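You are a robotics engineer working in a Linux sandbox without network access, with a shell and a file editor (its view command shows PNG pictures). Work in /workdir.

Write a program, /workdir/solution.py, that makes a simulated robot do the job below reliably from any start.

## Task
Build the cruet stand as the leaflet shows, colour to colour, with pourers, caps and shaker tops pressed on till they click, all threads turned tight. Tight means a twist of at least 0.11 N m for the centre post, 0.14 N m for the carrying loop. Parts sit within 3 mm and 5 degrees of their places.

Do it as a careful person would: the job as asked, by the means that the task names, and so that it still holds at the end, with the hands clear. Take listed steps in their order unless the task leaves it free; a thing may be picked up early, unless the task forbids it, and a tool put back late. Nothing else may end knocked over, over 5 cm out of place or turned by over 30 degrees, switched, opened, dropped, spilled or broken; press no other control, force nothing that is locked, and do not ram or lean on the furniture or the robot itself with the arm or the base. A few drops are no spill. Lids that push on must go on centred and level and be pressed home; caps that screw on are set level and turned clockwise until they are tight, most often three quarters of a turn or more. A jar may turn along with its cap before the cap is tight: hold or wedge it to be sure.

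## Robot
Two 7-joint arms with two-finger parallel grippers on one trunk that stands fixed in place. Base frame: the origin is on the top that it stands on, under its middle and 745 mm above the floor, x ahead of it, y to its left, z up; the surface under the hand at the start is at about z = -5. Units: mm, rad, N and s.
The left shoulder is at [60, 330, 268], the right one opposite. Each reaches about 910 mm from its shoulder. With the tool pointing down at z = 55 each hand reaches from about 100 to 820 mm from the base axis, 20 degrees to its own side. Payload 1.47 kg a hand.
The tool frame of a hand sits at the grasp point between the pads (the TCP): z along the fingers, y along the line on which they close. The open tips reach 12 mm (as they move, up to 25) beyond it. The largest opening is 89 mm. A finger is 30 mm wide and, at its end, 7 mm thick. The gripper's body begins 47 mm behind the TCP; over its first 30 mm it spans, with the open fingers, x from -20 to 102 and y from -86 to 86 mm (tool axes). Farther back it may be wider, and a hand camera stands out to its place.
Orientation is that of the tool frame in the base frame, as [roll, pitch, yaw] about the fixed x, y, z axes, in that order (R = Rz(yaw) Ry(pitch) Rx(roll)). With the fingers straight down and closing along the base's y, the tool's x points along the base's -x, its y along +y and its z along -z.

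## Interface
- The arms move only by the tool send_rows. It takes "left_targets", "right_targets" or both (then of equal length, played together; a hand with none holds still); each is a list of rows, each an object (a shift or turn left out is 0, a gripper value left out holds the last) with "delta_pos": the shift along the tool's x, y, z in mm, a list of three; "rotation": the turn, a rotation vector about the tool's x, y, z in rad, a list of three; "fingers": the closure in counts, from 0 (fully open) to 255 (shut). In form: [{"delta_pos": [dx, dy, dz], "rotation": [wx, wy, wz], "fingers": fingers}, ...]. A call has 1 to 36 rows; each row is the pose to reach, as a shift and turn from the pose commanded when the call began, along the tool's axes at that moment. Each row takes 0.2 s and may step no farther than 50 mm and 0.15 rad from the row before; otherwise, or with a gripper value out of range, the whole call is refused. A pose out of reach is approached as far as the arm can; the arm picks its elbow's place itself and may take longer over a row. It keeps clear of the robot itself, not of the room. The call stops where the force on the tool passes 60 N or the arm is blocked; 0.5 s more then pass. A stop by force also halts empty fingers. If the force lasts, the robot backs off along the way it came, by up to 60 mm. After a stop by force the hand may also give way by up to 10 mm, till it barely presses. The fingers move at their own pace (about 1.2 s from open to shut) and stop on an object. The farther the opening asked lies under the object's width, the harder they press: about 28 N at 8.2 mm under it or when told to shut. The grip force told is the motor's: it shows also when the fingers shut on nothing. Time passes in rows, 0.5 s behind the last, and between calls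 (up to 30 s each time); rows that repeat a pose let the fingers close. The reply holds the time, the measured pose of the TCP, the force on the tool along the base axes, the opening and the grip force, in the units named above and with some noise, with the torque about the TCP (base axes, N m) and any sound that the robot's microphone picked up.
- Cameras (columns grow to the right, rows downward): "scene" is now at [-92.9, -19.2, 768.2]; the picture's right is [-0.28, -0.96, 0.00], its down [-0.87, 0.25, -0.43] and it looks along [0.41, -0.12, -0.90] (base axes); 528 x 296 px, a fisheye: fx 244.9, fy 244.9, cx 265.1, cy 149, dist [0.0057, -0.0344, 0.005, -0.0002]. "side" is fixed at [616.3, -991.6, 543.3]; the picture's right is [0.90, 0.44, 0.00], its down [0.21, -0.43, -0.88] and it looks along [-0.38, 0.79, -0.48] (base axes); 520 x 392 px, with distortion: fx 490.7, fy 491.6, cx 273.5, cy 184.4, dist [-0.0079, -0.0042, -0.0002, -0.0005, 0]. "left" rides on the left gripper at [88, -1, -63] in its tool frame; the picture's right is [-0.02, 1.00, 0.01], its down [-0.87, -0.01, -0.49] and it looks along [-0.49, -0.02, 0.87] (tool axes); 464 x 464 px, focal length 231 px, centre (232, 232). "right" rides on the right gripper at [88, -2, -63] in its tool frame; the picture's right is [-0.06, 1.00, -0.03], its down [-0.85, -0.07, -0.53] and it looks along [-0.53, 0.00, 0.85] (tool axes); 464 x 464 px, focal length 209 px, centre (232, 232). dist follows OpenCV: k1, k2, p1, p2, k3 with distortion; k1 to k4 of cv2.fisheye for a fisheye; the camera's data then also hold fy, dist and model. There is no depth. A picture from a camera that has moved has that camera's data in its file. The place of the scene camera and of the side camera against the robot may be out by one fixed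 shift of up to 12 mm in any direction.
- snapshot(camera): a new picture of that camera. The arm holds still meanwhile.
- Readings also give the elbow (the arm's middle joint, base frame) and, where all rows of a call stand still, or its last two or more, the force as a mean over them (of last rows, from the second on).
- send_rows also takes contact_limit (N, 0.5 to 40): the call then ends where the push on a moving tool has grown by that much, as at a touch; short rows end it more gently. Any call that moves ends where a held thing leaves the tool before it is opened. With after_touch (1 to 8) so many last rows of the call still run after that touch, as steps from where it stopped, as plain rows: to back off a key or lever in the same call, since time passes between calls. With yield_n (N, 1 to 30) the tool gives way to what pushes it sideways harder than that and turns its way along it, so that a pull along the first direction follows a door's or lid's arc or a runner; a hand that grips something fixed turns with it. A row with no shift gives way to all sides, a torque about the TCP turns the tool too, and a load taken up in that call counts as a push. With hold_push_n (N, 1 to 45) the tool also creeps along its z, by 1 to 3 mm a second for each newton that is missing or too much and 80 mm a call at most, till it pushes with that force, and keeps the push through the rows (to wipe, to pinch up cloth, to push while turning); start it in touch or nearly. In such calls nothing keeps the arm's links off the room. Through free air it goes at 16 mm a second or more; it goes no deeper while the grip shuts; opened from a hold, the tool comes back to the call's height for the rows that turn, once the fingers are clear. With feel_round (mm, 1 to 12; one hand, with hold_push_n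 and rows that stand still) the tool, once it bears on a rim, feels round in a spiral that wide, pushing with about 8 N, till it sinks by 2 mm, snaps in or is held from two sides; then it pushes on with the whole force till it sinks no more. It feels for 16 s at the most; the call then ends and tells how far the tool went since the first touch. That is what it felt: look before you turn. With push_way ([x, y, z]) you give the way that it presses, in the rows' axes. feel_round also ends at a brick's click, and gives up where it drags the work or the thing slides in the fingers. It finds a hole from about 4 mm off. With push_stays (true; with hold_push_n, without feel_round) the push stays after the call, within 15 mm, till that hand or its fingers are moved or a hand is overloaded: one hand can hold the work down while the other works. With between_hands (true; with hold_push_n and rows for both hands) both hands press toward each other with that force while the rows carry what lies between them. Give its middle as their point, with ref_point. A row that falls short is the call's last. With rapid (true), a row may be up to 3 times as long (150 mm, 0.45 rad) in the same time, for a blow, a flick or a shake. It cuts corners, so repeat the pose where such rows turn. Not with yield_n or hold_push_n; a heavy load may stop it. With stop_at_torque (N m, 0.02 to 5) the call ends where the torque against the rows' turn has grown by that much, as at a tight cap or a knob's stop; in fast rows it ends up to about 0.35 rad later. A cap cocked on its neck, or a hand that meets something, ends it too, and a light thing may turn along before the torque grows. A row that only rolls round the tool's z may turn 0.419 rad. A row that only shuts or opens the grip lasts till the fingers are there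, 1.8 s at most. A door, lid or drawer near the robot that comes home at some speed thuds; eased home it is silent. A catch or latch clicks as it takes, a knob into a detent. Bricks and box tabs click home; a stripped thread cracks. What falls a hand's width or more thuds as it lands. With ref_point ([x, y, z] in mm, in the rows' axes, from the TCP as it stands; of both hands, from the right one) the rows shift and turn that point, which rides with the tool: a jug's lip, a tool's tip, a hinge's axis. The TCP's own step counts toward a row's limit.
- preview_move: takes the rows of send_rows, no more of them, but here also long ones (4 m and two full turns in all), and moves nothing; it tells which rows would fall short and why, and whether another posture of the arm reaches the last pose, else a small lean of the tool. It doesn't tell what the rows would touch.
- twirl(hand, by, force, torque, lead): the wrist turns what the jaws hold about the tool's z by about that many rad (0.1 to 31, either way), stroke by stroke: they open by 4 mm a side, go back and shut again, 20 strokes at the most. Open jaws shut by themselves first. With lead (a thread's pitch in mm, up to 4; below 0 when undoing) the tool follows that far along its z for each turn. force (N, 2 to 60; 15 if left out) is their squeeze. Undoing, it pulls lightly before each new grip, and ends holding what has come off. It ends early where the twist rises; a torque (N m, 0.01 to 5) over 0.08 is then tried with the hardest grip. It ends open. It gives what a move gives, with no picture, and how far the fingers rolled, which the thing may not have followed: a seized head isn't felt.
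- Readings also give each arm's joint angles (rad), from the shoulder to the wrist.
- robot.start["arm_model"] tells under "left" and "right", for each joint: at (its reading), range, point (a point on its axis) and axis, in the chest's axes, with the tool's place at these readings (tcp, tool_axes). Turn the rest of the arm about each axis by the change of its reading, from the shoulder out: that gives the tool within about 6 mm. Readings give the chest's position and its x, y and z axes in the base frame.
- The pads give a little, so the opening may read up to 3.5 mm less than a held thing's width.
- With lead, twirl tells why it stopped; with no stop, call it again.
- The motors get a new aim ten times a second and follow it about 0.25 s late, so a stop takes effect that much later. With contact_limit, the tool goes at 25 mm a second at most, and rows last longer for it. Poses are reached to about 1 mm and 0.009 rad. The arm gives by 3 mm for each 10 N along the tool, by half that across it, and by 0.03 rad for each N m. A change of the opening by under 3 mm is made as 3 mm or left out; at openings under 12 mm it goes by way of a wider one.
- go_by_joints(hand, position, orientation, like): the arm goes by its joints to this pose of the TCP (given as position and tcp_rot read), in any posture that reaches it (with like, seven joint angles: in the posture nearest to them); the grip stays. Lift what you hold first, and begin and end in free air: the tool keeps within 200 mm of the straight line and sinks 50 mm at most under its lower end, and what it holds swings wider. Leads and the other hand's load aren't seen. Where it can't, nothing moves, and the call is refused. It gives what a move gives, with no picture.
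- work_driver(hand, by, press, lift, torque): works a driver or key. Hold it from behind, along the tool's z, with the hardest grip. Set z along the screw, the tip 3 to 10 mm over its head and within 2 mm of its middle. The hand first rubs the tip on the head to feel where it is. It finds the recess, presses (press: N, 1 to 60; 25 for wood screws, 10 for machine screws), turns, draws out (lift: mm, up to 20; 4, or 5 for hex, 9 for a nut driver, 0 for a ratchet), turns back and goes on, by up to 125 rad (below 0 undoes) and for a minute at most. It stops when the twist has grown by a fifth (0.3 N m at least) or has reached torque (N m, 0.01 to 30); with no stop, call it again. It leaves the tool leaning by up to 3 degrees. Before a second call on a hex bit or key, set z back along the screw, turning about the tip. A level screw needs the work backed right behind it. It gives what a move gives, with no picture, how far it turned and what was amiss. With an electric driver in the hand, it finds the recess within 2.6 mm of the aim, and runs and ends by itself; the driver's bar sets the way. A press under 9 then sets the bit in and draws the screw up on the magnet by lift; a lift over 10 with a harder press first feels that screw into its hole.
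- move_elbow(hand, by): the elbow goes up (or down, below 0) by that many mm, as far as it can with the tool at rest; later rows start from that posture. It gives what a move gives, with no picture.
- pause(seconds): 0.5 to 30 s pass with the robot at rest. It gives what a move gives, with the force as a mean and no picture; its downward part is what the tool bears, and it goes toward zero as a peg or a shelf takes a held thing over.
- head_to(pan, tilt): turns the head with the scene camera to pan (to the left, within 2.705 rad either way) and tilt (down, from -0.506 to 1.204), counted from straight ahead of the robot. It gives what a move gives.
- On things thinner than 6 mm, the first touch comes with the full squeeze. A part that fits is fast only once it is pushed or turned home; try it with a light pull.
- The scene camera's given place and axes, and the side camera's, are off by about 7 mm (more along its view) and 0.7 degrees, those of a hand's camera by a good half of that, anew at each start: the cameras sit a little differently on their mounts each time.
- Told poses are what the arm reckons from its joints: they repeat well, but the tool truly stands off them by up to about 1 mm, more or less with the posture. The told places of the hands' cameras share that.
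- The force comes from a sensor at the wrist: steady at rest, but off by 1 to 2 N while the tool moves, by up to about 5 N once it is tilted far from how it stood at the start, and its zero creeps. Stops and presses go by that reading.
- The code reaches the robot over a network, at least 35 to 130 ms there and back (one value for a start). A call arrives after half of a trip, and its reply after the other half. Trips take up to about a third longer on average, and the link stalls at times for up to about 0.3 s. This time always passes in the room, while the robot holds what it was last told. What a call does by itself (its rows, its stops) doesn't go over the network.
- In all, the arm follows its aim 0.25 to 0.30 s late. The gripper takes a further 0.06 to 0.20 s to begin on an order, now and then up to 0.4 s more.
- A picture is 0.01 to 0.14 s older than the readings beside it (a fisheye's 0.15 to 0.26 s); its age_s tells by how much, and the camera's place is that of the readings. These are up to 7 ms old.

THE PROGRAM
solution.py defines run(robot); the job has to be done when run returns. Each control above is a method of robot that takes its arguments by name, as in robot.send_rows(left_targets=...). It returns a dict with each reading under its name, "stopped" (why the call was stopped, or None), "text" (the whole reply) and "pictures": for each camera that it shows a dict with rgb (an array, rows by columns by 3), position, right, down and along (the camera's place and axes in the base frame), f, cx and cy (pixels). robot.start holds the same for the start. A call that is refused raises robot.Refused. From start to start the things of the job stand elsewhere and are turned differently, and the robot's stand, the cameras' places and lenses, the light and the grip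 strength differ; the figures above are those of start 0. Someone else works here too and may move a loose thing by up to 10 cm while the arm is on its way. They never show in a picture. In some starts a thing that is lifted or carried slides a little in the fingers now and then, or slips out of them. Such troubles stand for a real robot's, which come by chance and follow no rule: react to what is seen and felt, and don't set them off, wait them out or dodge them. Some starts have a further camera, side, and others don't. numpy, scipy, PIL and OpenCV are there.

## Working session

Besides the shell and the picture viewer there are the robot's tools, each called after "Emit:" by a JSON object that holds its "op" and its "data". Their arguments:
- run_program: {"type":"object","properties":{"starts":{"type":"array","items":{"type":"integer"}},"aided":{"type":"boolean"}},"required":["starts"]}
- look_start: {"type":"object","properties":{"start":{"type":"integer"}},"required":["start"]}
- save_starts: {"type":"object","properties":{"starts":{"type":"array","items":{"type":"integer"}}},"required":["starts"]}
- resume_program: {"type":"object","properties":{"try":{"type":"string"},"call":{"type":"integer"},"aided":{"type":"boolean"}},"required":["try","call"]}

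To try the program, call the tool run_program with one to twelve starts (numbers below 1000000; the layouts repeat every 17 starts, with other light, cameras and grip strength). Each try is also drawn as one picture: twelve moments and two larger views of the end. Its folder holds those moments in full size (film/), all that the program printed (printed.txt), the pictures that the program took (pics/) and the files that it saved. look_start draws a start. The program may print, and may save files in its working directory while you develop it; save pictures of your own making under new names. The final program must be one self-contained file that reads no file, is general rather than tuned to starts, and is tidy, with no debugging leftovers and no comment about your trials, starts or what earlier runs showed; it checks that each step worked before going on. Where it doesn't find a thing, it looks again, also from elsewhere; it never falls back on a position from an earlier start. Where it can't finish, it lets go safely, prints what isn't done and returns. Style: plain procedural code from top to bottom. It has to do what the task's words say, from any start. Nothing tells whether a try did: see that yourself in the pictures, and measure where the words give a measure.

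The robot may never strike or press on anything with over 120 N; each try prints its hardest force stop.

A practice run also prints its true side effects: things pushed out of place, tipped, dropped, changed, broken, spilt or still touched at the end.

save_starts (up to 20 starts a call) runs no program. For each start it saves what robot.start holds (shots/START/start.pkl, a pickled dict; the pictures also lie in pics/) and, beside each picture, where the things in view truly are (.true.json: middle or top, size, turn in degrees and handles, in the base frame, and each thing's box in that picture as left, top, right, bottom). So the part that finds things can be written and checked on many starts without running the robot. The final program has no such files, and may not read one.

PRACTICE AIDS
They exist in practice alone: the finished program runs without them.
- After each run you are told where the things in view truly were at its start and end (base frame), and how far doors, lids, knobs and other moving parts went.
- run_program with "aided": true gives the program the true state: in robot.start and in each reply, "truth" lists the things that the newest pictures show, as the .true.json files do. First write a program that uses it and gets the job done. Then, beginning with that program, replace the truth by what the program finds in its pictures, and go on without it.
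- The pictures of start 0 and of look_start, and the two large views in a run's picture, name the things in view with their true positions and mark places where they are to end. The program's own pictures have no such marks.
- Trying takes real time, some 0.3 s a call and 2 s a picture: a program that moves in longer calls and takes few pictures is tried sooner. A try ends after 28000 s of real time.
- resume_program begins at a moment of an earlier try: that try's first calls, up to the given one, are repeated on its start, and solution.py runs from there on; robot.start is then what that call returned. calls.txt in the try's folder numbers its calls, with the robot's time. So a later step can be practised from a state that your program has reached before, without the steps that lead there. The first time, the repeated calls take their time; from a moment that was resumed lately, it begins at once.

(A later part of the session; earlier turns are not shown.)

Emit:
{"op": "run_program", "data": {"starts": [0,1,20,5,7,8,10,11,12,13,14,15]}}

```text
start 0: the program ran to its end; ended at 26 s after 20 calls; force stops 0; side effects: none; picture: runs/008_start0/film.png
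truly, at the start (base frame, mm): ring plate middle [413.0, 128.0, 17.0], turned -36.0 degrees; wooden sleeve middle [365.0, -325.0, 48.0], turned 89.0 degrees; soy cruet middle [495.0, -334.0, 54.0], turned -63.0 degrees; vinegar cruet middle [370.0, -596.0, 54.0], turned -5.0 degrees; chilli cruet middle [286.0, 279.0, 54.0], turned -12.0 degrees; sesame cruet middle [419.0, -445.0, 54.0], turned -16.0 degrees; pepper shaker middle [294.0, 144.0, 42.0], turned 29.0 degrees; spice shaker middle [519.0, -486.0, 42.0], turned 120.0 degrees; centre post middle [318.0, -8.0, 75.0], turned -154.0 degrees; carrying loop middle [470.0, -197.0, 12.0], turned -103.0 degrees; black pourer middle [236.0, -595.0, 16.0], turned -125.0 degrees; black spout cap middle [101.0, 128.0, 5.0], turned -81.0 degrees; blue pourer middle [240.0, 105.0, 16.0], turned 180.0 degrees; blue spout cap middle [144.0, -606.0, 4.0], turned 154.0 degrees; red pourer middle [271.0, -379.0, 16.0], turned 69.0 degrees; red spout cap middle [147.0, 275.0, 13.0], turned 70.0 degrees
truly, at the end (base frame, mm): ring plate middle [413.0, 128.0, 17.0], turned -36.0 degrees; wooden sleeve middle [365.0, -325.0, 48.0], turned 89.0 degrees; soy cruet middle [495.0, -334.0, 54.0], turned -63.0 degrees; vinegar cruet middle [370.0, -596.0, 54.0], turned -5.0 degrees; chilli cruet middle [286.0, 279.0, 54.0], turned -12.0 degrees; sesame cruet middle [419.0, -445.0, 54.0], turned -16.0 degrees; pepper shaker middle [294.0, 144.0, 42.0], turned 29.0 degrees; spice shaker middle [519.0, -486.0, 42.0], turned 120.0 degrees; centre post middle [318.0, -8.0, 75.0], turned -154.0 degrees; carrying loop middle [470.0, -197.0, 12.0], turned -103.0 degrees; black pourer middle [236.0, -595.0, 16.0], turned -125.0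 degrees; black spout cap middle [101.0, 128.0, 5.0], turned -81.0 degrees; blue pourer middle [240.0, 105.0, 16.0], turned 180.0 degrees; blue spout cap middle [144.0, -606.0, 4.0], turned 154.0 degrees; red pourer middle [271.0, -379.0, 16.0], turned 69.0 degrees; red spout cap middle [147.0, 275.0, 13.0], turned 70.0 degrees

start 1: the program ran to its end; ended at 26 s after 21 calls; force stops 0; side effects: none; picture: runs/008_start1/film.png
truly, at the start (base frame, mm): ring plate middle [411.0, 450.0, 22.0], turned 7.0 degrees; wooden sleeve middle [466.0, 231.0, 53.0], turned 23.0 degrees; soy cruet middle [453.0, 12.0, 59.0], turned -119.0 degrees; vinegar cruet middle [400.0, -219.0, 59.0], turned -67.0 degrees; chilli cruet middle [308.0, 580.0, 59.0], turned 102.0 degrees; sesame cruet middle [472.0, -102.0, 59.0], turned -170.0 degrees; pepper shaker middle [387.0, 589.0, 47.0], turned 92.0 degrees; spice shaker middle [549.0, -194.0, 47.0], turned -142.0 degrees; centre post middle [368.0, 298.0, 79.0], turned 37.0 degrees; carrying loop middle [457.0, 122.0, 17.0], turned -136.0 degrees; black pourer middle [235.0, -190.0, 20.0], turned -16.0 degrees; black spout cap middle [116.0, 550.0, 9.0], turned -159.0 degrees; blue pourer middle [140.0, 171.0, 12.0], turned -82.0 degrees; blue spout cap middle [222.0, -126.0, 17.0], turned -83.0 degrees; red pourer middle [97.0, -152.0, 12.0], turned 121.0 degrees; red spout cap middle [122.0, 482.0, 9.0], turned 169.0 degrees
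truly, at the end (base frame, mm): ring plate middle [411.0, 450.0, 22.0], turned 7.0 degrees; wooden sleeve middle [466.0, 231.0, 53.0], turned 23.0 degrees; soy cruet middle [453.0, 12.0, 59.0], turned -119.0 degrees; vinegar cruet middle [400.0, -219.0, 59.0], turned -67.0 degrees; chilli cruet middle [308.0, 580.0, 59.0], turned 102.0 degrees; sesame cruet middle [472.0, -102.0, 59.0], turned -170.0 degrees; pepper shaker middle [387.0, 589.0, 47.0], turned 92.0 degrees; spice shaker middle [549.0, -194.0, 47.0], turned -142.0 degrees; centre post middle [368.0, 298.0, 79.0], turned 37.0 degrees; carrying loop middle [457.0, 122.0, 17.0], turned -136.0 degrees; black pourer middle [235.0, -190.0, 20.0], turned -16.0 degrees; black spout cap middle [116.0, 550.0, 9.0], turned -159.0 degrees; blue pourer middle [140.0, 171.0, 12.0], turned -82.0 degrees; blue spout cap middle [222.0, -126.0, 17.0], turned -83.0 degrees; red pourer middle [97.0, -152.0, 12.0], turned 121.0 degrees; red spout cap middle [122.0, 482.0, 9.0], turned 169.0 degrees

start 20: the program ran to its end; ended at 24 s after 21 calls; force stops 0; side effects: none; picture: runs/008_start20/film.png
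truly, at the start (base frame, mm): ring plate middle [474.0, 206.0, 13.0], turned 107.0 degrees; wooden sleeve middle [506.0, -308.0, 45.0], turned -116.0 degrees; soy cruet middle [474.0, -396.0, 52.0], turned 168.0 degrees; vinegar cruet middle [444.0, -317.0, 52.0], turned -55.0 degrees; chilli cruet middle [527.0, -450.0, 52.0], turned 155.0 degrees; sesame cruet middle [374.0, -480.0, 52.0], turned -166.0 degrees; pepper shaker middle [336.0, 268.0, 40.0], turned -106.0 degrees; spice shaker middle [332.0, 163.0, 40.0], turned 153.0 degrees; centre post middle [387.0, 6.0, 72.0], turned 39.0 degrees; carrying loop middle [530.0, -170.0, 10.0], turned -163.0 degrees; black pourer middle [184.0, -414.0, 5.0], turned -122.0 degrees; black spout cap middle [195.0, 214.0, 10.0], turned 28.0 degrees; blue pourer middle [142.0, 44.0, 5.0], turned 167.0 degrees; blue spout cap middle [82.0, -427.0, 2.0], turned 151.0 degrees; red pourer middle [263.0, -543.0, 13.0], turned -178.0 degrees; red spout cap middle [134.0, 314.0, 2.0], turned 180.0 degrees
truly, at the end (base frame, mm): ring plate middle [474.0, 206.0, 13.0], turned 107.0 degrees; wooden sleeve middle [506.0, -308.0, 45.0], turned -116.0 degrees; soy cruet middle [474.0, -396.0, 52.0], turned 168.0 degrees; vinegar cruet middle [444.0, -317.0, 52.0], turned -55.0 degrees; chilli cruet middle [527.0, -450.0, 52.0], turned 155.0 degrees; sesame cruet middle [374.0, -480.0, 52.0], turned -166.0 degrees; pepper shaker middle [336.0, 268.0, 40.0], turned -106.0 degrees; spice shaker middle [332.0, 163.0, 40.0], turned 153.0 degrees; centre post middle [387.0, 6.0, 72.0], turned 39.0 degrees; carrying loop middle [530.0, -170.0, 10.0], turned -163.0 degrees; black pourer middle [184.0, -414.0, 5.0], turned -122.0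 degrees; black spout cap middle [195.0, 214.0, 10.0], turned 28.0 degrees; blue pourer middle [142.0, 44.0, 5.0], turned 167.0 degrees; blue spout cap middle [82.0, -427.0, 2.0], turned 151.0 degrees; red pourer middle [263.0, -543.0, 13.0], turned -178.0 degrees; red spout cap middle [134.0, 314.0, 2.0], turned 180.0 degrees

start 5: the program ran to its end; ended at 27 s after 21 calls; force stops 0; side effects: none; picture: runs/008_start5/film.png
truly, at the start (base frame, mm): ring plate middle [521.0, 523.0, 8.0], turned 145.0 degrees; wooden sleeve middle [524.0, 183.0, 43.0], turned -19.0 degrees; soy cruet middle [463.0, -35.0, 49.0], turned -61.0 degrees; vinegar cruet middle [397.0, 595.0, 49.0], turned -64.0 degrees; chilli cruet middle [356.0, -241.0, 49.0], turned -68.0 degrees; sesame cruet middle [457.0, -287.0, 49.0], turned 74.0 degrees; pepper shaker middle [354.0, 541.0, 37.0], turned -158.0 degrees; spice shaker middle [540.0, -237.0, 37.0], turned -15.0 degrees; centre post middle [397.0, 324.0, 70.0], turned -78.0 degrees; carrying loop middle [504.0, 235.0, 7.0], turned -106.0 degrees; black pourer middle [313.0, 334.0, 11.0], turned 64.0 degrees; black spout cap middle [202.0, -172.0, 8.0], turned -144.0 degrees; blue pourer middle [203.0, -231.0, 11.0], turned 162.0 degrees; blue spout cap middle [284.0, 495.0, 8.0], turned -144.0 degrees; red pourer middle [57.0, -109.0, 3.0], turned -145.0 degrees; red spout cap middle [135.0, 468.0, 0.0], turned 77.0 degrees
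truly, at the end (base frame, mm): ring plate middle [521.0, 523.0, 8.0], turned 145.0 degrees; wooden sleeve middle [524.0, 183.0, 43.0], turned -19.0 degrees; soy cruet middle [463.0, -35.0, 49.0], turned -61.0 degrees; vinegar cruet middle [397.0, 595.0, 49.0], turned -64.0 degrees; chilli cruet middle [356.0, -241.0, 49.0], turned -68.0 degrees; sesame cruet middle [457.0, -287.0, 49.0], turned 74.0 degrees; pepper shaker middle [354.0, 541.0, 37.0], turned -158.0 degrees; spice shaker middle [540.0, -237.0, 37.0], turned -15.0 degrees; centre post middle [397.0, 324.0, 70.0], turned -78.0 degrees; carrying loop middle [504.0, 235.0, 7.0], turned -106.0 degrees; black pourer middle [313.0, 334.0, 11.0], turned 64.0 degrees; black spout cap middle [202.0, -172.0, 8.0], turned -144.0 degrees; blue pourer middle [203.0, -231.0, 11.0], turned 162.0 degrees; blue spout cap middle [284.0, 495.0, 8.0], turned -144.0 degrees; red pourer middle [57.0, -109.0, 3.0], turned -145.0 degrees; red spout cap middle [135.0, 468.0, 0.0], turned 77.0 degrees

start 7: the program ran to its end; ended at 26 s after 21 calls; force stops 0; side effects: none; picture: runs/008_start7/film.png
truly, at the start (base frame, mm): ring plate middle [459.0, 323.0, 16.0], turned 24.0 degrees; wooden sleeve middle [354.0, -163.0, 46.0], turned 74.0 degrees; soy cruet middle [421.0, -167.0, 53.0], turned 15.0 degrees; vinegar cruet middle [442.0, 460.0, 53.0], turned 101.0 degrees; chilli cruet middle [500.0, -262.0, 53.0], turned -66.0 degrees; sesame cruet middle [332.0, 348.0, 53.0], turned -50.0 degrees; pepper shaker middle [349.0, -357.0, 41.0], turned 137.0 degrees; spice shaker middle [388.0, -232.0, 41.0], turned 63.0 degrees; centre post middle [353.0, 189.0, 73.0], turned -173.0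 degrees; carrying loop middle [460.0, 118.0, 11.0], turned -79.0 degrees; black pourer middle [189.0, -326.0, 14.0], turned -131.0 degrees; black spout cap middle [253.0, 406.0, 11.0], turned -98.0 degrees; blue pourer middle [87.0, 223.0, 6.0], turned 74.0 degrees; blue spout cap middle [101.0, -215.0, 3.0], turned -90.0 degrees; red pourer middle [210.0, -392.0, 14.0], turned -150.0 degrees; red spout cap middle [211.0, 386.0, 11.0], turned 112.0 degrees
truly, at the end (base frame, mm): ring plate middle [459.0, 323.0, 16.0], turned 24.0 degrees; wooden sleeve middle [354.0, -163.0, 46.0], turned 74.0 degrees; soy cruet middle [421.0, -167.0, 53.0], turned 15.0 degrees; vinegar cruet middle [442.0, 460.0, 53.0], turned 101.0 degrees; chilli cruet middle [500.0, -262.0, 53.0], turned -66.0 degrees; sesame cruet middle [332.0, 348.0, 53.0], turned -50.0 degrees; pepper shaker middle [349.0, -357.0, 41.0], turned 137.0 degrees; spice shaker middle [388.0, -232.0, 41.0], turned 63.0 degrees; centre post middle [353.0, 189.0, 73.0], turned -173.0 degrees; carrying loop middle [460.0, 118.0, 11.0], turned -79.0 degrees; black pourer middle [189.0, -326.0, 14.0], turned -131.0 degrees; black spout cap middle [253.0, 406.0, 11.0], turned -98.0 degrees; blue pourer middle [87.0, 223.0, 6.0], turned 74.0 degrees; blue spout cap middle [101.0, -215.0, 3.0], turned -90.0 degrees; red pourer middle [210.0, -392.0, 14.0], turned -150.0 degrees; red spout cap middle [211.0, 386.0, 11.0], turned 112.0 degrees

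start 8: the program ran to its end; ended at 26 s after 20 calls; force stops 0; side effects: none; picture: runs/008_start8/film.png
truly, at the start (base frame, mm): ring plate middle [448.0, 137.0, 21.0], turned -117.0 degrees; wooden sleeve middle [443.0, -79.0, 53.0], turned -69.0 degrees; soy cruet middle [363.0, -499.0, 59.0], turned -80.0 degrees; vinegar cruet middle [332.0, -568.0, 59.0], turned 10.0 degrees; chilli cruet middle [281.0, 105.0, 59.0], turned 94.0 degrees; sesame cruet middle [419.0, -623.0, 59.0], turned -41.0 degrees; pepper shaker middle [332.0, 222.0, 47.0], turned 150.0 degrees; spice shaker middle [399.0, -367.0, 47.0], turned -73.0 degrees; centre post middle [315.0, -62.0, 79.0], turned -119.0 degrees; carrying loop middle [304.0, -382.0, 17.0], turned 139.0 degrees; black pourer middle [159.0, -18.0, 20.0], turned 43.0 degrees; black spout cap middle [121.0, 206.0, 17.0], turned -18.0 degrees; blue pourer middle [248.0, -610.0, 20.0], turned 95.0 degrees; blue spout cap middle [182.0, -414.0, 17.0], turned 162.0 degrees; red pourer middle [233.0, -550.0, 20.0], turned -39.0 degrees; red spout cap middle [77.0, 72.0, 9.0], turned 13.0 degrees
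truly, at the end (base frame, mm): ring plate middle [448.0, 137.0, 21.0], turned -117.0 degrees; wooden sleeve middle [443.0, -79.0, 53.0], turned -69.0 degrees; soy cruet middle [363.0, -499.0, 59.0], turned -80.0 degrees; vinegar cruet middle [332.0, -568.0, 59.0], turned 10.0 degrees; chilli cruet middle [281.0, 105.0, 59.0], turned 94.0 degrees; sesame cruet middle [419.0, -623.0, 59.0], turned -41.0 degrees; pepper shaker middle [332.0, 222.0, 47.0], turned 150.0 degrees; spice shaker middle [399.0, -367.0, 47.0], turned -73.0 degrees; centre post middle [315.0, -62.0, 79.0], turned -119.0 degrees; carrying loop middle [304.0, -382.0, 17.0], turned 139.0 degrees; black pourer middle [159.0, -18.0, 20.0], turned 43.0 degrees; black spout cap middle [121.0, 206.0, 17.0], turned -18.0 degrees; blue pourer middle [248.0, -610.0, 20.0], turned 95.0 degrees; blue spout cap middle [182.0, -414.0, 17.0], turned 162.0 degrees; red pourer middle [233.0, -550.0, 20.0], turned -39.0 degrees; red spout cap middle [77.0, 72.0, 9.0], turned 13.0 degrees

start 10: the program ran to its end; ended at 27 s after 20 calls; force stops 0; side effects: pressed on wallx- with the arm or base; picture: runs/008_start10/film.png
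truly, at the start (base frame, mm): ring plate middle [449.0, 75.0, 17.0], turned 111.0 degrees; wooden sleeve middle [508.0, -188.0, 48.0], turned -56.0 degrees; soy cruet middle [380.0, -565.0, 54.0], turned -11.0 degrees; vinegar cruet middle [564.0, -589.0, 54.0], turned 141.0 degrees; chilli cruet middle [321.0, 174.0, 54.0], turned -93.0 degrees; sesame cruet middle [669.0, -431.0, 15.0], turned -85.0 degrees; pepper shaker middle [461.0, -378.0, 42.0], turned 100.0 degrees; spice shaker middle [439.0, 239.0, 42.0], turned 138.0 degrees; centre post middle [384.0, -31.0, 74.0], turned 97.0 degrees; carrying loop middle [348.0, -375.0, 12.0], turned 39.0 degrees; black pourer middle [216.0, 5.0, 15.0], turned 156.0 degrees; black spout cap middle [208.0, 124.0, 12.0], turned -179.0 degrees; blue pourer middle [241.0, -453.0, 15.0], turned 80.0 degrees; blue spout cap middle [260.0, 93.0, 12.0], turned 129.0 degrees; red pourer middle [242.0, -605.0, 15.0], turned -35.0 degrees; red spout cap middle [312.0, -561.0, 12.0], turned 162.0 degrees
truly, at the end (base frame, mm): ring plate middle [449.0, 75.0, 17.0], turned 111.0 degrees; wooden sleeve middle [508.0, -188.0, 48.0], turned -56.0 degrees; soy cruet middle [380.0, -565.0, 54.0], turned -11.0 degrees; vinegar cruet middle [564.0, -589.0, 54.0], turned 141.0 degrees; chilli cruet middle [321.0, 174.0, 54.0], turned -93.0 degrees; sesame cruet middle [669.0, -431.0, 15.0], turned -85.0 degrees; pepper shaker middle [461.0, -378.0, 42.0], turned 100.0 degrees; spice shaker middle [439.0, 239.0, 42.0], turned 138.0 degrees; centre post middle [384.0, -31.0, 74.0], turned 97.0 degrees; carrying loop middle [348.0, -375.0, 12.0], turned 39.0 degrees; black pourer middle [216.0, 5.0, 15.0], turned 156.0 degrees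; black spout cap middle [208.0, 124.0, 12.0], turned -179.0 degrees; blue pourer middle [241.0, -453.0, 15.0], turned 80.0 degrees; blue spout cap middle [260.0, 93.0, 12.0], turned 129.0 degrees; red pourer middle [242.0, -605.0, 15.0], turned -35.0 degrees; red spout cap middle [312.0, -561.0, 12.0], turned 162.0 degrees

start 11: the program ran to its end; ended at 27 s after 21 calls; force stops 0; side effects: none; picture: runs/008_start11/film.png
truly, at the start (base frame, mm): ring plate middle [494.0, 268.0, 16.0], turned 124.0 degrees; wooden sleeve middle [489.0, -122.0, 47.0], turned 66.0 degrees; soy cruet middle [492.0, -366.0, 53.0], turned -55.0 degrees; vinegar cruet middle [537.0, -285.0, 53.0], turned -60.0 degrees; chilli cruet middle [406.0, 473.0, 53.0], turned 114.0 degrees; sesame cruet middle [302.0, -161.0, 53.0], turned -19.0 degrees; pepper shaker middle [417.0, -308.0, 41.0], turned 140.0 degrees; spice shaker middle [464.0, 433.0, 41.0], turned 103.0 degrees; centre post middle [400.0, 181.0, 74.0], turned -122.0 degrees; carrying loop middle [444.0, -185.0, 11.0], turned -171.0 degrees; black pourer middle [219.0, -173.0, 15.0], turned -104.0 degrees; black spout cap middle [224.0, 455.0, 6.0], turned 169.0 degrees; blue pourer middle [189.0, 195.0, 7.0], turned -112.0 degrees; blue spout cap middle [184.0, -341.0, 12.0], turned 124.0 degrees; red pourer middle [369.0, 370.0, 15.0], turned -167.0 degrees; red spout cap middle [201.0, 363.0, 3.0], turned -95.0 degrees
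truly, at the end (base frame, mm): ring plate middle [494.0, 268.0, 16.0], turned 124.0 degrees; wooden sleeve middle [489.0, -122.0, 47.0], turned 66.0 degrees; soy cruet middle [492.0, -366.0, 53.0], turned -55.0 degrees; vinegar cruet middle [537.0, -285.0, 53.0], turned -60.0 degrees; chilli cruet middle [406.0, 473.0, 53.0], turned 114.0 degrees; sesame cruet middle [302.0, -161.0, 53.0], turned -19.0 degrees; pepper shaker middle [417.0, -308.0, 41.0], turned 140.0 degrees; spice shaker middle [464.0, 433.0, 41.0], turned 103.0 degrees; centre post middle [400.0, 181.0, 74.0], turned -122.0 degrees; carrying loop middle [444.0, -185.0, 11.0], turned -171.0 degrees; black pourer middle [219.0, -173.0, 15.0], turned -104.0 degrees; black spout cap middle [224.0, 455.0, 6.0], turned 169.0 degrees; blue pourer middle [189.0, 195.0, 7.0], turned -112.0 degrees; blue spout cap middle [184.0, -341.0, 12.0], turned 124.0 degrees; red pourer middle [369.0, 370.0, 15.0], turned -167.0 degrees; red spout cap middle [201.0, 363.0, 3.0], turned -95.0 degrees

start 12: the program ran to its end; ended at 27 s after 21 calls; force stops 0; side effects: none; picture: runs/008_start12/film.png
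truly, at the start (base frame, mm): ring plate middle [457.0, 140.0, 14.0], turned -156.0 degrees; wooden sleeve middle [480.0, -91.0, 45.0], turned -35.0 degrees; soy cruet middle [361.0, 390.0, 12.0], turned 6.0 degrees; vinegar cruet middle [666.0, -431.0, 12.0], turned 94.0 degrees; chilli cruet middle [435.0, 252.0, 51.0], turned -126.0 degrees; sesame cruet middle [488.0, -565.0, 51.0], turned -157.0 degrees; pepper shaker middle [538.0, -323.0, 39.0], turned -154.0 degrees; spice shaker middle [491.0, -470.0, 39.0], turned -3.0 degrees; centre post middle [371.0, 30.0, 72.0], turned 153.0 degrees; carrying loop middle [508.0, -251.0, 9.0], turned 16.0 degrees; black pourer middle [116.0, -515.0, 5.0], turned -64.0 degrees; black spout cap middle [117.0, 169.0, 2.0], turned -76.0 degrees; blue pourer middle [119.0, 23.0, 5.0], turned -73.0 degrees; blue spout cap middle [332.0, -448.0, 10.0], turned -11.0 degrees; red pourer middle [167.0, -581.0, 5.0], turned 166.0 degrees; red spout cap middle [211.0, 189.0, 10.0], turned -50.0 degrees
truly, at the end (base frame, mm): ring plate middle [457.0, 140.0, 14.0], turned -156.0 degrees; wooden sleeve middle [480.0, -91.0, 45.0], turned -35.0 degrees; soy cruet middle [361.0, 390.0, 12.0], turned 6.0 degrees; vinegar cruet middle [666.0, -431.0, 12.0], turned 94.0 degrees; chilli cruet middle [435.0, 252.0, 51.0], turned -126.0 degrees; sesame cruet middle [488.0, -565.0, 51.0], turned -157.0 degrees; pepper shaker middle [538.0, -323.0, 39.0], turned -154.0 degrees; spice shaker middle [491.0, -470.0, 39.0], turned -3.0 degrees; centre post middle [371.0, 30.0, 72.0], turned 153.0 degrees; carrying loop middle [508.0, -251.0, 9.0], turned 16.0 degrees; black pourer middle [116.0, -515.0, 5.0], turned -64.0 degrees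; black spout cap middle [117.0, 169.0, 2.0], turned -76.0 degrees; blue pourer middle [119.0, 23.0, 5.0], turned -73.0 degrees; blue spout cap middle [332.0, -448.0, 10.0], turned -11.0 degrees; red pourer middle [167.0, -581.0, 5.0], turned 166.0 degrees; red spout cap middle [211.0, 189.0, 10.0], turned -50.0 degrees

start 13: the program ran to its end; ended at 26 s after 21 calls; force stops 0; side effects: none; picture: runs/008_start13/film.png
truly, at the start (base frame, mm): ring plate middle [442.0, 616.0, 12.0], turned -41.0 degrees; wooden sleeve middle [524.0, 105.0, 44.0], turned -11.0 degrees; soy cruet middle [304.0, 564.0, 50.0], turned -2.0 degrees; vinegar cruet middle [442.0, 101.0, 50.0], turned 89.0 degrees; chilli cruet middle [455.0, 43.0, 50.0], turned -142.0 degrees; sesame cruet middle [507.0, -149.0, 50.0], turned 136.0 degrees; pepper shaker middle [335.0, 44.0, 38.0], turned 61.0 degrees; spice shaker middle [281.0, 708.0, 38.0], turned -162.0 degrees; centre post middle [340.0, 449.0, 71.0], turned 104.0 degrees; carrying loop middle [498.0, 379.0, 8.0], turned 72.0 degrees; black pourer middle [256.0, -165.0, 12.0], turned -158.0 degrees; black spout cap middle [99.0, 565.0, 1.0], turned -172.0 degrees; blue pourer middle [173.0, 453.0, 12.0], turned 93.0 degrees; blue spout cap middle [178.0, -103.0, 1.0], turned 105.0 degrees; red pourer middle [230.0, 27.0, 12.0], turned 136.0 degrees; red spout cap middle [33.0, 567.0, 1.0], turned -86.0 degrees
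truly, at the end (base frame, mm): ring plate middle [442.0, 616.0, 12.0], turned -41.0 degrees; wooden sleeve middle [524.0, 105.0, 44.0], turned -11.0 degrees; soy cruet middle [304.0, 564.0, 50.0], turned -2.0 degrees; vinegar cruet middle [442.0, 101.0, 50.0], turned 89.0 degrees; chilli cruet middle [455.0, 43.0, 50.0], turned -142.0 degrees; sesame cruet middle [507.0, -149.0, 50.0], turned 136.0 degrees; pepper shaker middle [335.0, 44.0, 38.0], turned 61.0 degrees; spice shaker middle [281.0, 708.0, 38.0], turned -162.0 degrees; centre post middle [340.0, 449.0, 71.0], turned 104.0 degrees; carrying loop middle [498.0, 379.0, 8.0], turned 72.0 degrees; black pourer middle [256.0, -165.0, 12.0], turned -158.0 degrees; black spout cap middle [99.0, 565.0, 1.0], turned -172.0 degrees; blue pourer middle [173.0, 453.0, 12.0], turned 93.0 degrees; blue spout cap middle [178.0, -103.0, 1.0], turned 105.0 degrees; red pourer middle [230.0, 27.0, 12.0], turned 136.0 degrees; red spout cap middle [33.0, 567.0, 1.0], turned -86.0 degrees

start 14: the program ran to its end; ended at 25 s after 21 calls; force stops 0; side effects: none; picture: runs/008_start14/film.png
truly, at the start (base frame, mm): ring plate middle [431.0, 80.0, 17.0], turned 4.0 degrees; wooden sleeve middle [461.0, -351.0, 48.0], turned 165.0 degrees; soy cruet middle [336.0, -541.0, 54.0], turned 110.0 degrees; vinegar cruet middle [389.0, -386.0, 54.0], turned 17.0 degrees; chilli cruet middle [430.0, 250.0, 54.0], turned 95.0 degrees; sesame cruet middle [312.0, 271.0, 54.0], turned -76.0 degrees; pepper shaker middle [499.0, -507.0, 42.0], turned -88.0 degrees; spice shaker middle [318.0, -404.0, 42.0], turned -141.0 degrees; centre post middle [355.0, -4.0, 75.0], turned -121.0 degrees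; carrying loop middle [470.0, -228.0, 12.0], turned -116.0 degrees; black pourer middle [183.0, -594.0, 16.0], turned -170.0 degrees; black spout cap middle [189.0, 254.0, 13.0], turned -65.0 degrees; blue pourer middle [149.0, -25.0, 7.0], turned 131.0 degrees; blue spout cap middle [196.0, 153.0, 13.0], turned -110.0 degrees; red pourer middle [204.0, -479.0, 16.0], turned -169.0 degrees; red spout cap middle [254.0, -319.0, 13.0], turned -77.0 degrees
truly, at the end (base frame, mm): ring plate middle [431.0, 80.0, 17.0], turned 4.0 degrees; wooden sleeve middle [461.0, -351.0, 48.0], turned 165.0 degrees; soy cruet middle [336.0, -541.0, 54.0], turned 110.0 degrees; vinegar cruet middle [389.0, -386.0, 54.0], turned 17.0 degrees; chilli cruet middle [430.0, 250.0, 54.0], turned 95.0 degrees; sesame cruet middle [312.0, 271.0, 54.0], turned -76.0 degrees; pepper shaker middle [499.0, -507.0, 42.0], turned -88.0 degrees; spice shaker middle [318.0, -404.0, 42.0], turned -141.0 degrees; centre post middle [355.0, -4.0, 75.0], turned -121.0 degrees; carrying loop middle [470.0, -228.0, 12.0], turned -116.0 degrees; black pourer middle [183.0, -594.0, 16.0], turned -170.0 degrees; black spout cap middle [189.0, 254.0, 13.0], turned -65.0 degrees; blue pourer middle [149.0, -25.0, 7.0], turned 131.0 degrees; blue spout cap middle [196.0, 153.0, 13.0], turned -110.0 degrees; red pourer middle [204.0, -479.0, 16.0], turned -169.0 degrees; red spout cap middle [254.0, -319.0, 13.0], turned -77.0 degrees

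start 15: the program ran to its end; ended at 26 s after 21 calls; force stops 0; side effects: none; picture: runs/008_start15/film.png
truly, at the start (base frame, mm): ring plate middle [538.0, 243.0, 18.0], turned 10.0 degrees; wooden sleeve middle [462.0, -256.0, 51.0], turned -86.0 degrees; soy cruet middle [451.0, -450.0, 58.0], turned 118.0 degrees; vinegar cruet middle [326.0, -244.0, 58.0], turned -50.0 degrees; chilli cruet middle [354.0, -392.0, 58.0], turned 122.0 degrees; sesame cruet middle [359.0, 342.0, 58.0], turned -18.0 degrees; pepper shaker middle [301.0, -454.0, 46.0], turned -4.0 degrees; spice shaker middle [389.0, 269.0, 46.0], turned 39.0 degrees; centre post middle [375.0, 40.0, 78.0], turned -92.0 degrees; carrying loop middle [503.0, -111.0, 16.0], turned 142.0 degrees; black pourer middle [226.0, -475.0, 19.0], turned 140.0 degrees; black spout cap middle [226.0, 224.0, 16.0], turned 111.0 degrees; blue pourer middle [139.0, -149.0, 11.0], turned 95.0 degrees; blue spout cap middle [165.0, -413.0, 16.0], turned -170.0 degrees; red pourer middle [120.0, -448.0, 11.0], turned 114.0 degrees; red spout cap middle [203.0, 316.0, 16.0], turned -158.0 degrees
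truly, at the end (base frame, mm): ring plate middle [538.0, 243.0, 18.0], turned 10.0 degrees; wooden sleeve middle [462.0, -256.0, 51.0], turned -86.0 degrees; soy cruet middle [451.0, -450.0, 58.0], turned 118.0 degrees; vinegar cruet middle [326.0, -244.0, 58.0], turned -50.0 degrees; chilli cruet middle [354.0, -392.0, 58.0], turned 122.0 degrees; sesame cruet middle [359.0, 342.0, 58.0], turned -18.0 degrees; pepper shaker middle [301.0, -454.0, 46.0], turned -4.0 degrees; spice shaker middle [389.0, 269.0, 46.0], turned 39.0 degrees; centre post middle [375.0, 40.0, 78.0], turned -92.0 degrees; carrying loop middle [503.0, -111.0, 16.0], turned 142.0 degrees; black pourer middle [226.0, -475.0, 19.0], turned 140.0 degrees; black spout cap middle [226.0, 224.0, 16.0], turned 111.0 degrees; blue pourer middle [139.0, -149.0, 11.0], turned 95.0 degrees; blue spout cap middle [165.0, -413.0, 16.0], turned -170.0 degrees; red pourer middle [120.0, -448.0, 11.0], turned 114.0 degrees; red spout cap middle [203.0, 316.0, 16.0], turned -158.0 degrees
```

```bash
cd /workdir; cut -c1-200 runs/008_start0/log.txt | head -30; grep -l -E "refused|no route|inf" runs/008*/log.txt; ls runs/008*/s*.pkl | wc -l
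```

```text
[2.4 1]    . left [320.3 379.9 389.8] e [ 0.29  0.35 -0.2 ] F [ 0.6 -0.1  0.3] T [0.01 0.09 0.  ] w 88.7 0.1
[4.3 2]    . right [ 319.7 -380.2  390.1] e [-0.29 -0.8   0.1 ] F [-0.2  0.1 -0.4] T [-0.01 -0.01  0.  ] w 88.7 0.1
[4.3 2] go left [230, 460, 320] [-0.26 -1.18 -0.23  2.61 -0.22  1.5   0.02] 0.86
[6.8 4]    . left [229.9 460.  320. ] e [-0.1 -0.   0. ] F [-0.1 -0.1  0.1] T [ 0.02 -0.02  0.  ] w 88.7 0.0
[6.8 4] go left [440, 420, 320] [-0.22 -0.58 -0.03  2.42  0.04  0.96 -0.17] 0.25
[8.3 5]    . left [440.9 419.7 319.7] e [ 0.9 -0.3 -0.3] F [ 0.6 -0.5  0.2] T [0.05 0.04 0.02] w 88.7 0.1
[8.3 6] go left [440, 130, 320] [ 0.45 -0.4   0.1   2.27 -0.17  0.98  0.62] 0.3
[10.9 7]    . left [440.4 130.6 320.3] e [0.4 0.6 0.3] F [0.2 0.1 0.2] T [0.   0.04 0.  ] w 88.7 0.1
[10.9 7] go left [220, 120, 320] [ 0.88 -0.94  0.12  2.55 -0.06  1.33  0.67] 0.47
[13.3 9]    . left [238.7 115.1 323.7] e [18.7 -4.9  3.7] F [0.1 0.3 0. ] T [-0.04  0.01 -0.02] w 88.7 0.1 the left forearm leant on something, up to 95 N hardest press of base, trunk or arm so far: 6
[15.0 10]    . left [319.5 381.5 390. ] e [-0.49  1.92  0.  ] F [0.5 0.3 0.4] T [-0.05  0.06  0.  ] w 88.7 0.0 hardest press of base, trunk or arm so far: 61 N
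[15.0 10] go right [230, -460, 320] [-0.62 -1.13 -0.05  2.61 -0.    1.46 -0.24] 0.76
[17.3 11]    . right [ 229.5 -460.4  320.4] e [-0.5 -0.4  0.4] F [ 0.4 -0.4  0. ] T [0.08 0.07 0.01] w 88.7 0.1 hardest press of base, trunk or arm so far: 61 N
[17.3 12] go right [440, -420, 320] [-0.22 -0.58 -0.03  2.42  0.04  0.96 -0.17] 0.24
[18.9 12]    . right [ 440.3 -419.9  319.6] e [ 0.3  0.1 -0.4] F [-0.2 -0.6  0.3] T [ 0.08 -0.01  0.04] w 88.7 0.1 hardest press of base, trunk or arm so far: 61 N
[18.9 13] go right [440, -130, 320] [ 0.45 -0.4   0.1   2.27 -0.17  0.98  0.62] 0.3
[21.5 14]    . right [ 439.5 -130.9  320.2] e [-0.5 -0.9  0.2] F [ 0.1 -0.3  0.2] T [0.05 0.02 0.02] w 88.7 0.1 hardest press of base, trunk or arm so far: 61 N
[21.5 15] go right [220, -120, 320] [ 0.88 -0.94  0.12  2.55 -0.06  1.33  0.67] 0.47
[23.7 16]    . right [ 220.1 -119.8  319.9] e [ 0.1  0.2 -0.1] F [-0.2 -0.7  0.3] T [0.1  0.   0.03] w 88.7 0.1 hardest press of base, trunk or arm so far: 61 N
[25.9 17]    . right [ 320.1 -379.6  390.4] e [ 0.09 -0.21  0.4 ] F [ 0.1  0.1 -0.1] T [-0.01  0.02  0.  ] w 88.7 0.1 hardest press of base, trunk or arm so far: 61 N
105
```

```bash
cd /workdir; ls; ls dev; ls runs | head -50; cat dev/p1_head.py dev/devlog.py
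```

```text
dev
pics
runs
shots
solution.py
start0
devlog.py
e1.py
e2.py
e3.py
e4.py
e5.py
explib.py
g1.py
g2.py
g3.py
g4.py
g5.py
kin.py
mont.py
p1_head.py
p2_arm.py
truth.py
vis.py
003_start0
005_start0
006_start0
007_start0
007_start17
007_start34
008_start0
008_start1
008_start10
008_start11
008_start12
008_start13
008_start14
008_start15
008_start20
008_start5
008_start7
008_start8
"""Builds the cruet stand in the leaflet's order.

The hand cameras find the parts and are calibrated on the wells of the base. Each part is measured
from close by, taken with a grip that also suits its place, set there by touch, and then checked.
Lengths are in mm, angles in rad and forces in N; places are in the robot's base frame.
"""
import cv2
import numpy as np
from scipy.spatial.transform import Rotation as Rot

HANDS = ('left', 'right')
UP = np.array([0.0, 0.0, 1.0])

# All that is known in this run: the robot, its last readings, the parts and what stands around.
W = {}


def unit(v):
    v = np.asarray(v, float)
    return v / (np.linalg.norm(v, axis=-1, keepdims=True) + 1e-12)


def turn(axis, angle):
    return Rot.from_rotvec(unit(axis) * angle).as_matrix()


def heading(angle):
    return np.array([np.cos(angle), np.sin(angle), 0.0])


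def bearing(v):
    return np.arctan2(v[1], v[0])


def wrap(angle):
    return (angle + np.pi) % (2 * np.pi) - np.pi


def tool_axes(yaw, tilt=0.0):
    """Fingers down and the camera on the side of yaw; a tilt over 0 raises the camera's side."""
    return turn(UP, yaw) @ turn([0, 1, 0], -tilt) @ np.diag([1.0, -1.0, -1.0])


import time as _time  # DEV
np.set_printoptions(suppress=True, linewidth=250, precision=2)  # DEV
_LOG = {'n': 0, 't0': _time.time()}  # DEV


def log(*a):  # DEV
    if 'f' not in _LOG:  # DEV
        _LOG['f'] = open('log.txt', 'w')  # DEV
    a = [round(float(x), 2) if isinstance(x, (float, np.floating)) else x for x in a]  # DEV
    print('[%.1f %d]' % (W.get('reply', {}).get('t', 0), _time.time() - _LOG['t0']), *a, file=_LOG['f'], flush=True)  # DEV


def log_reply(hand, r, aim):  # DEV
    skip = ('t:', 'left_', 'right_', 'chest', 'head ', 'stops so far', 'left joints allow', 'right joints allow')  # DEV
    p, R = tool_pose(hand)  # DEV
    log('   .', hand, p, 'e', None if aim is None else p - aim[0], 'F', force(hand), 'T', np.array(r[hand + '_wrist_torque']), 'w', opening(hand), r[hand + '_grip_force'], *[l for l in r['text'].split('\n') if not l.startswith(skip)])  # DEV
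```

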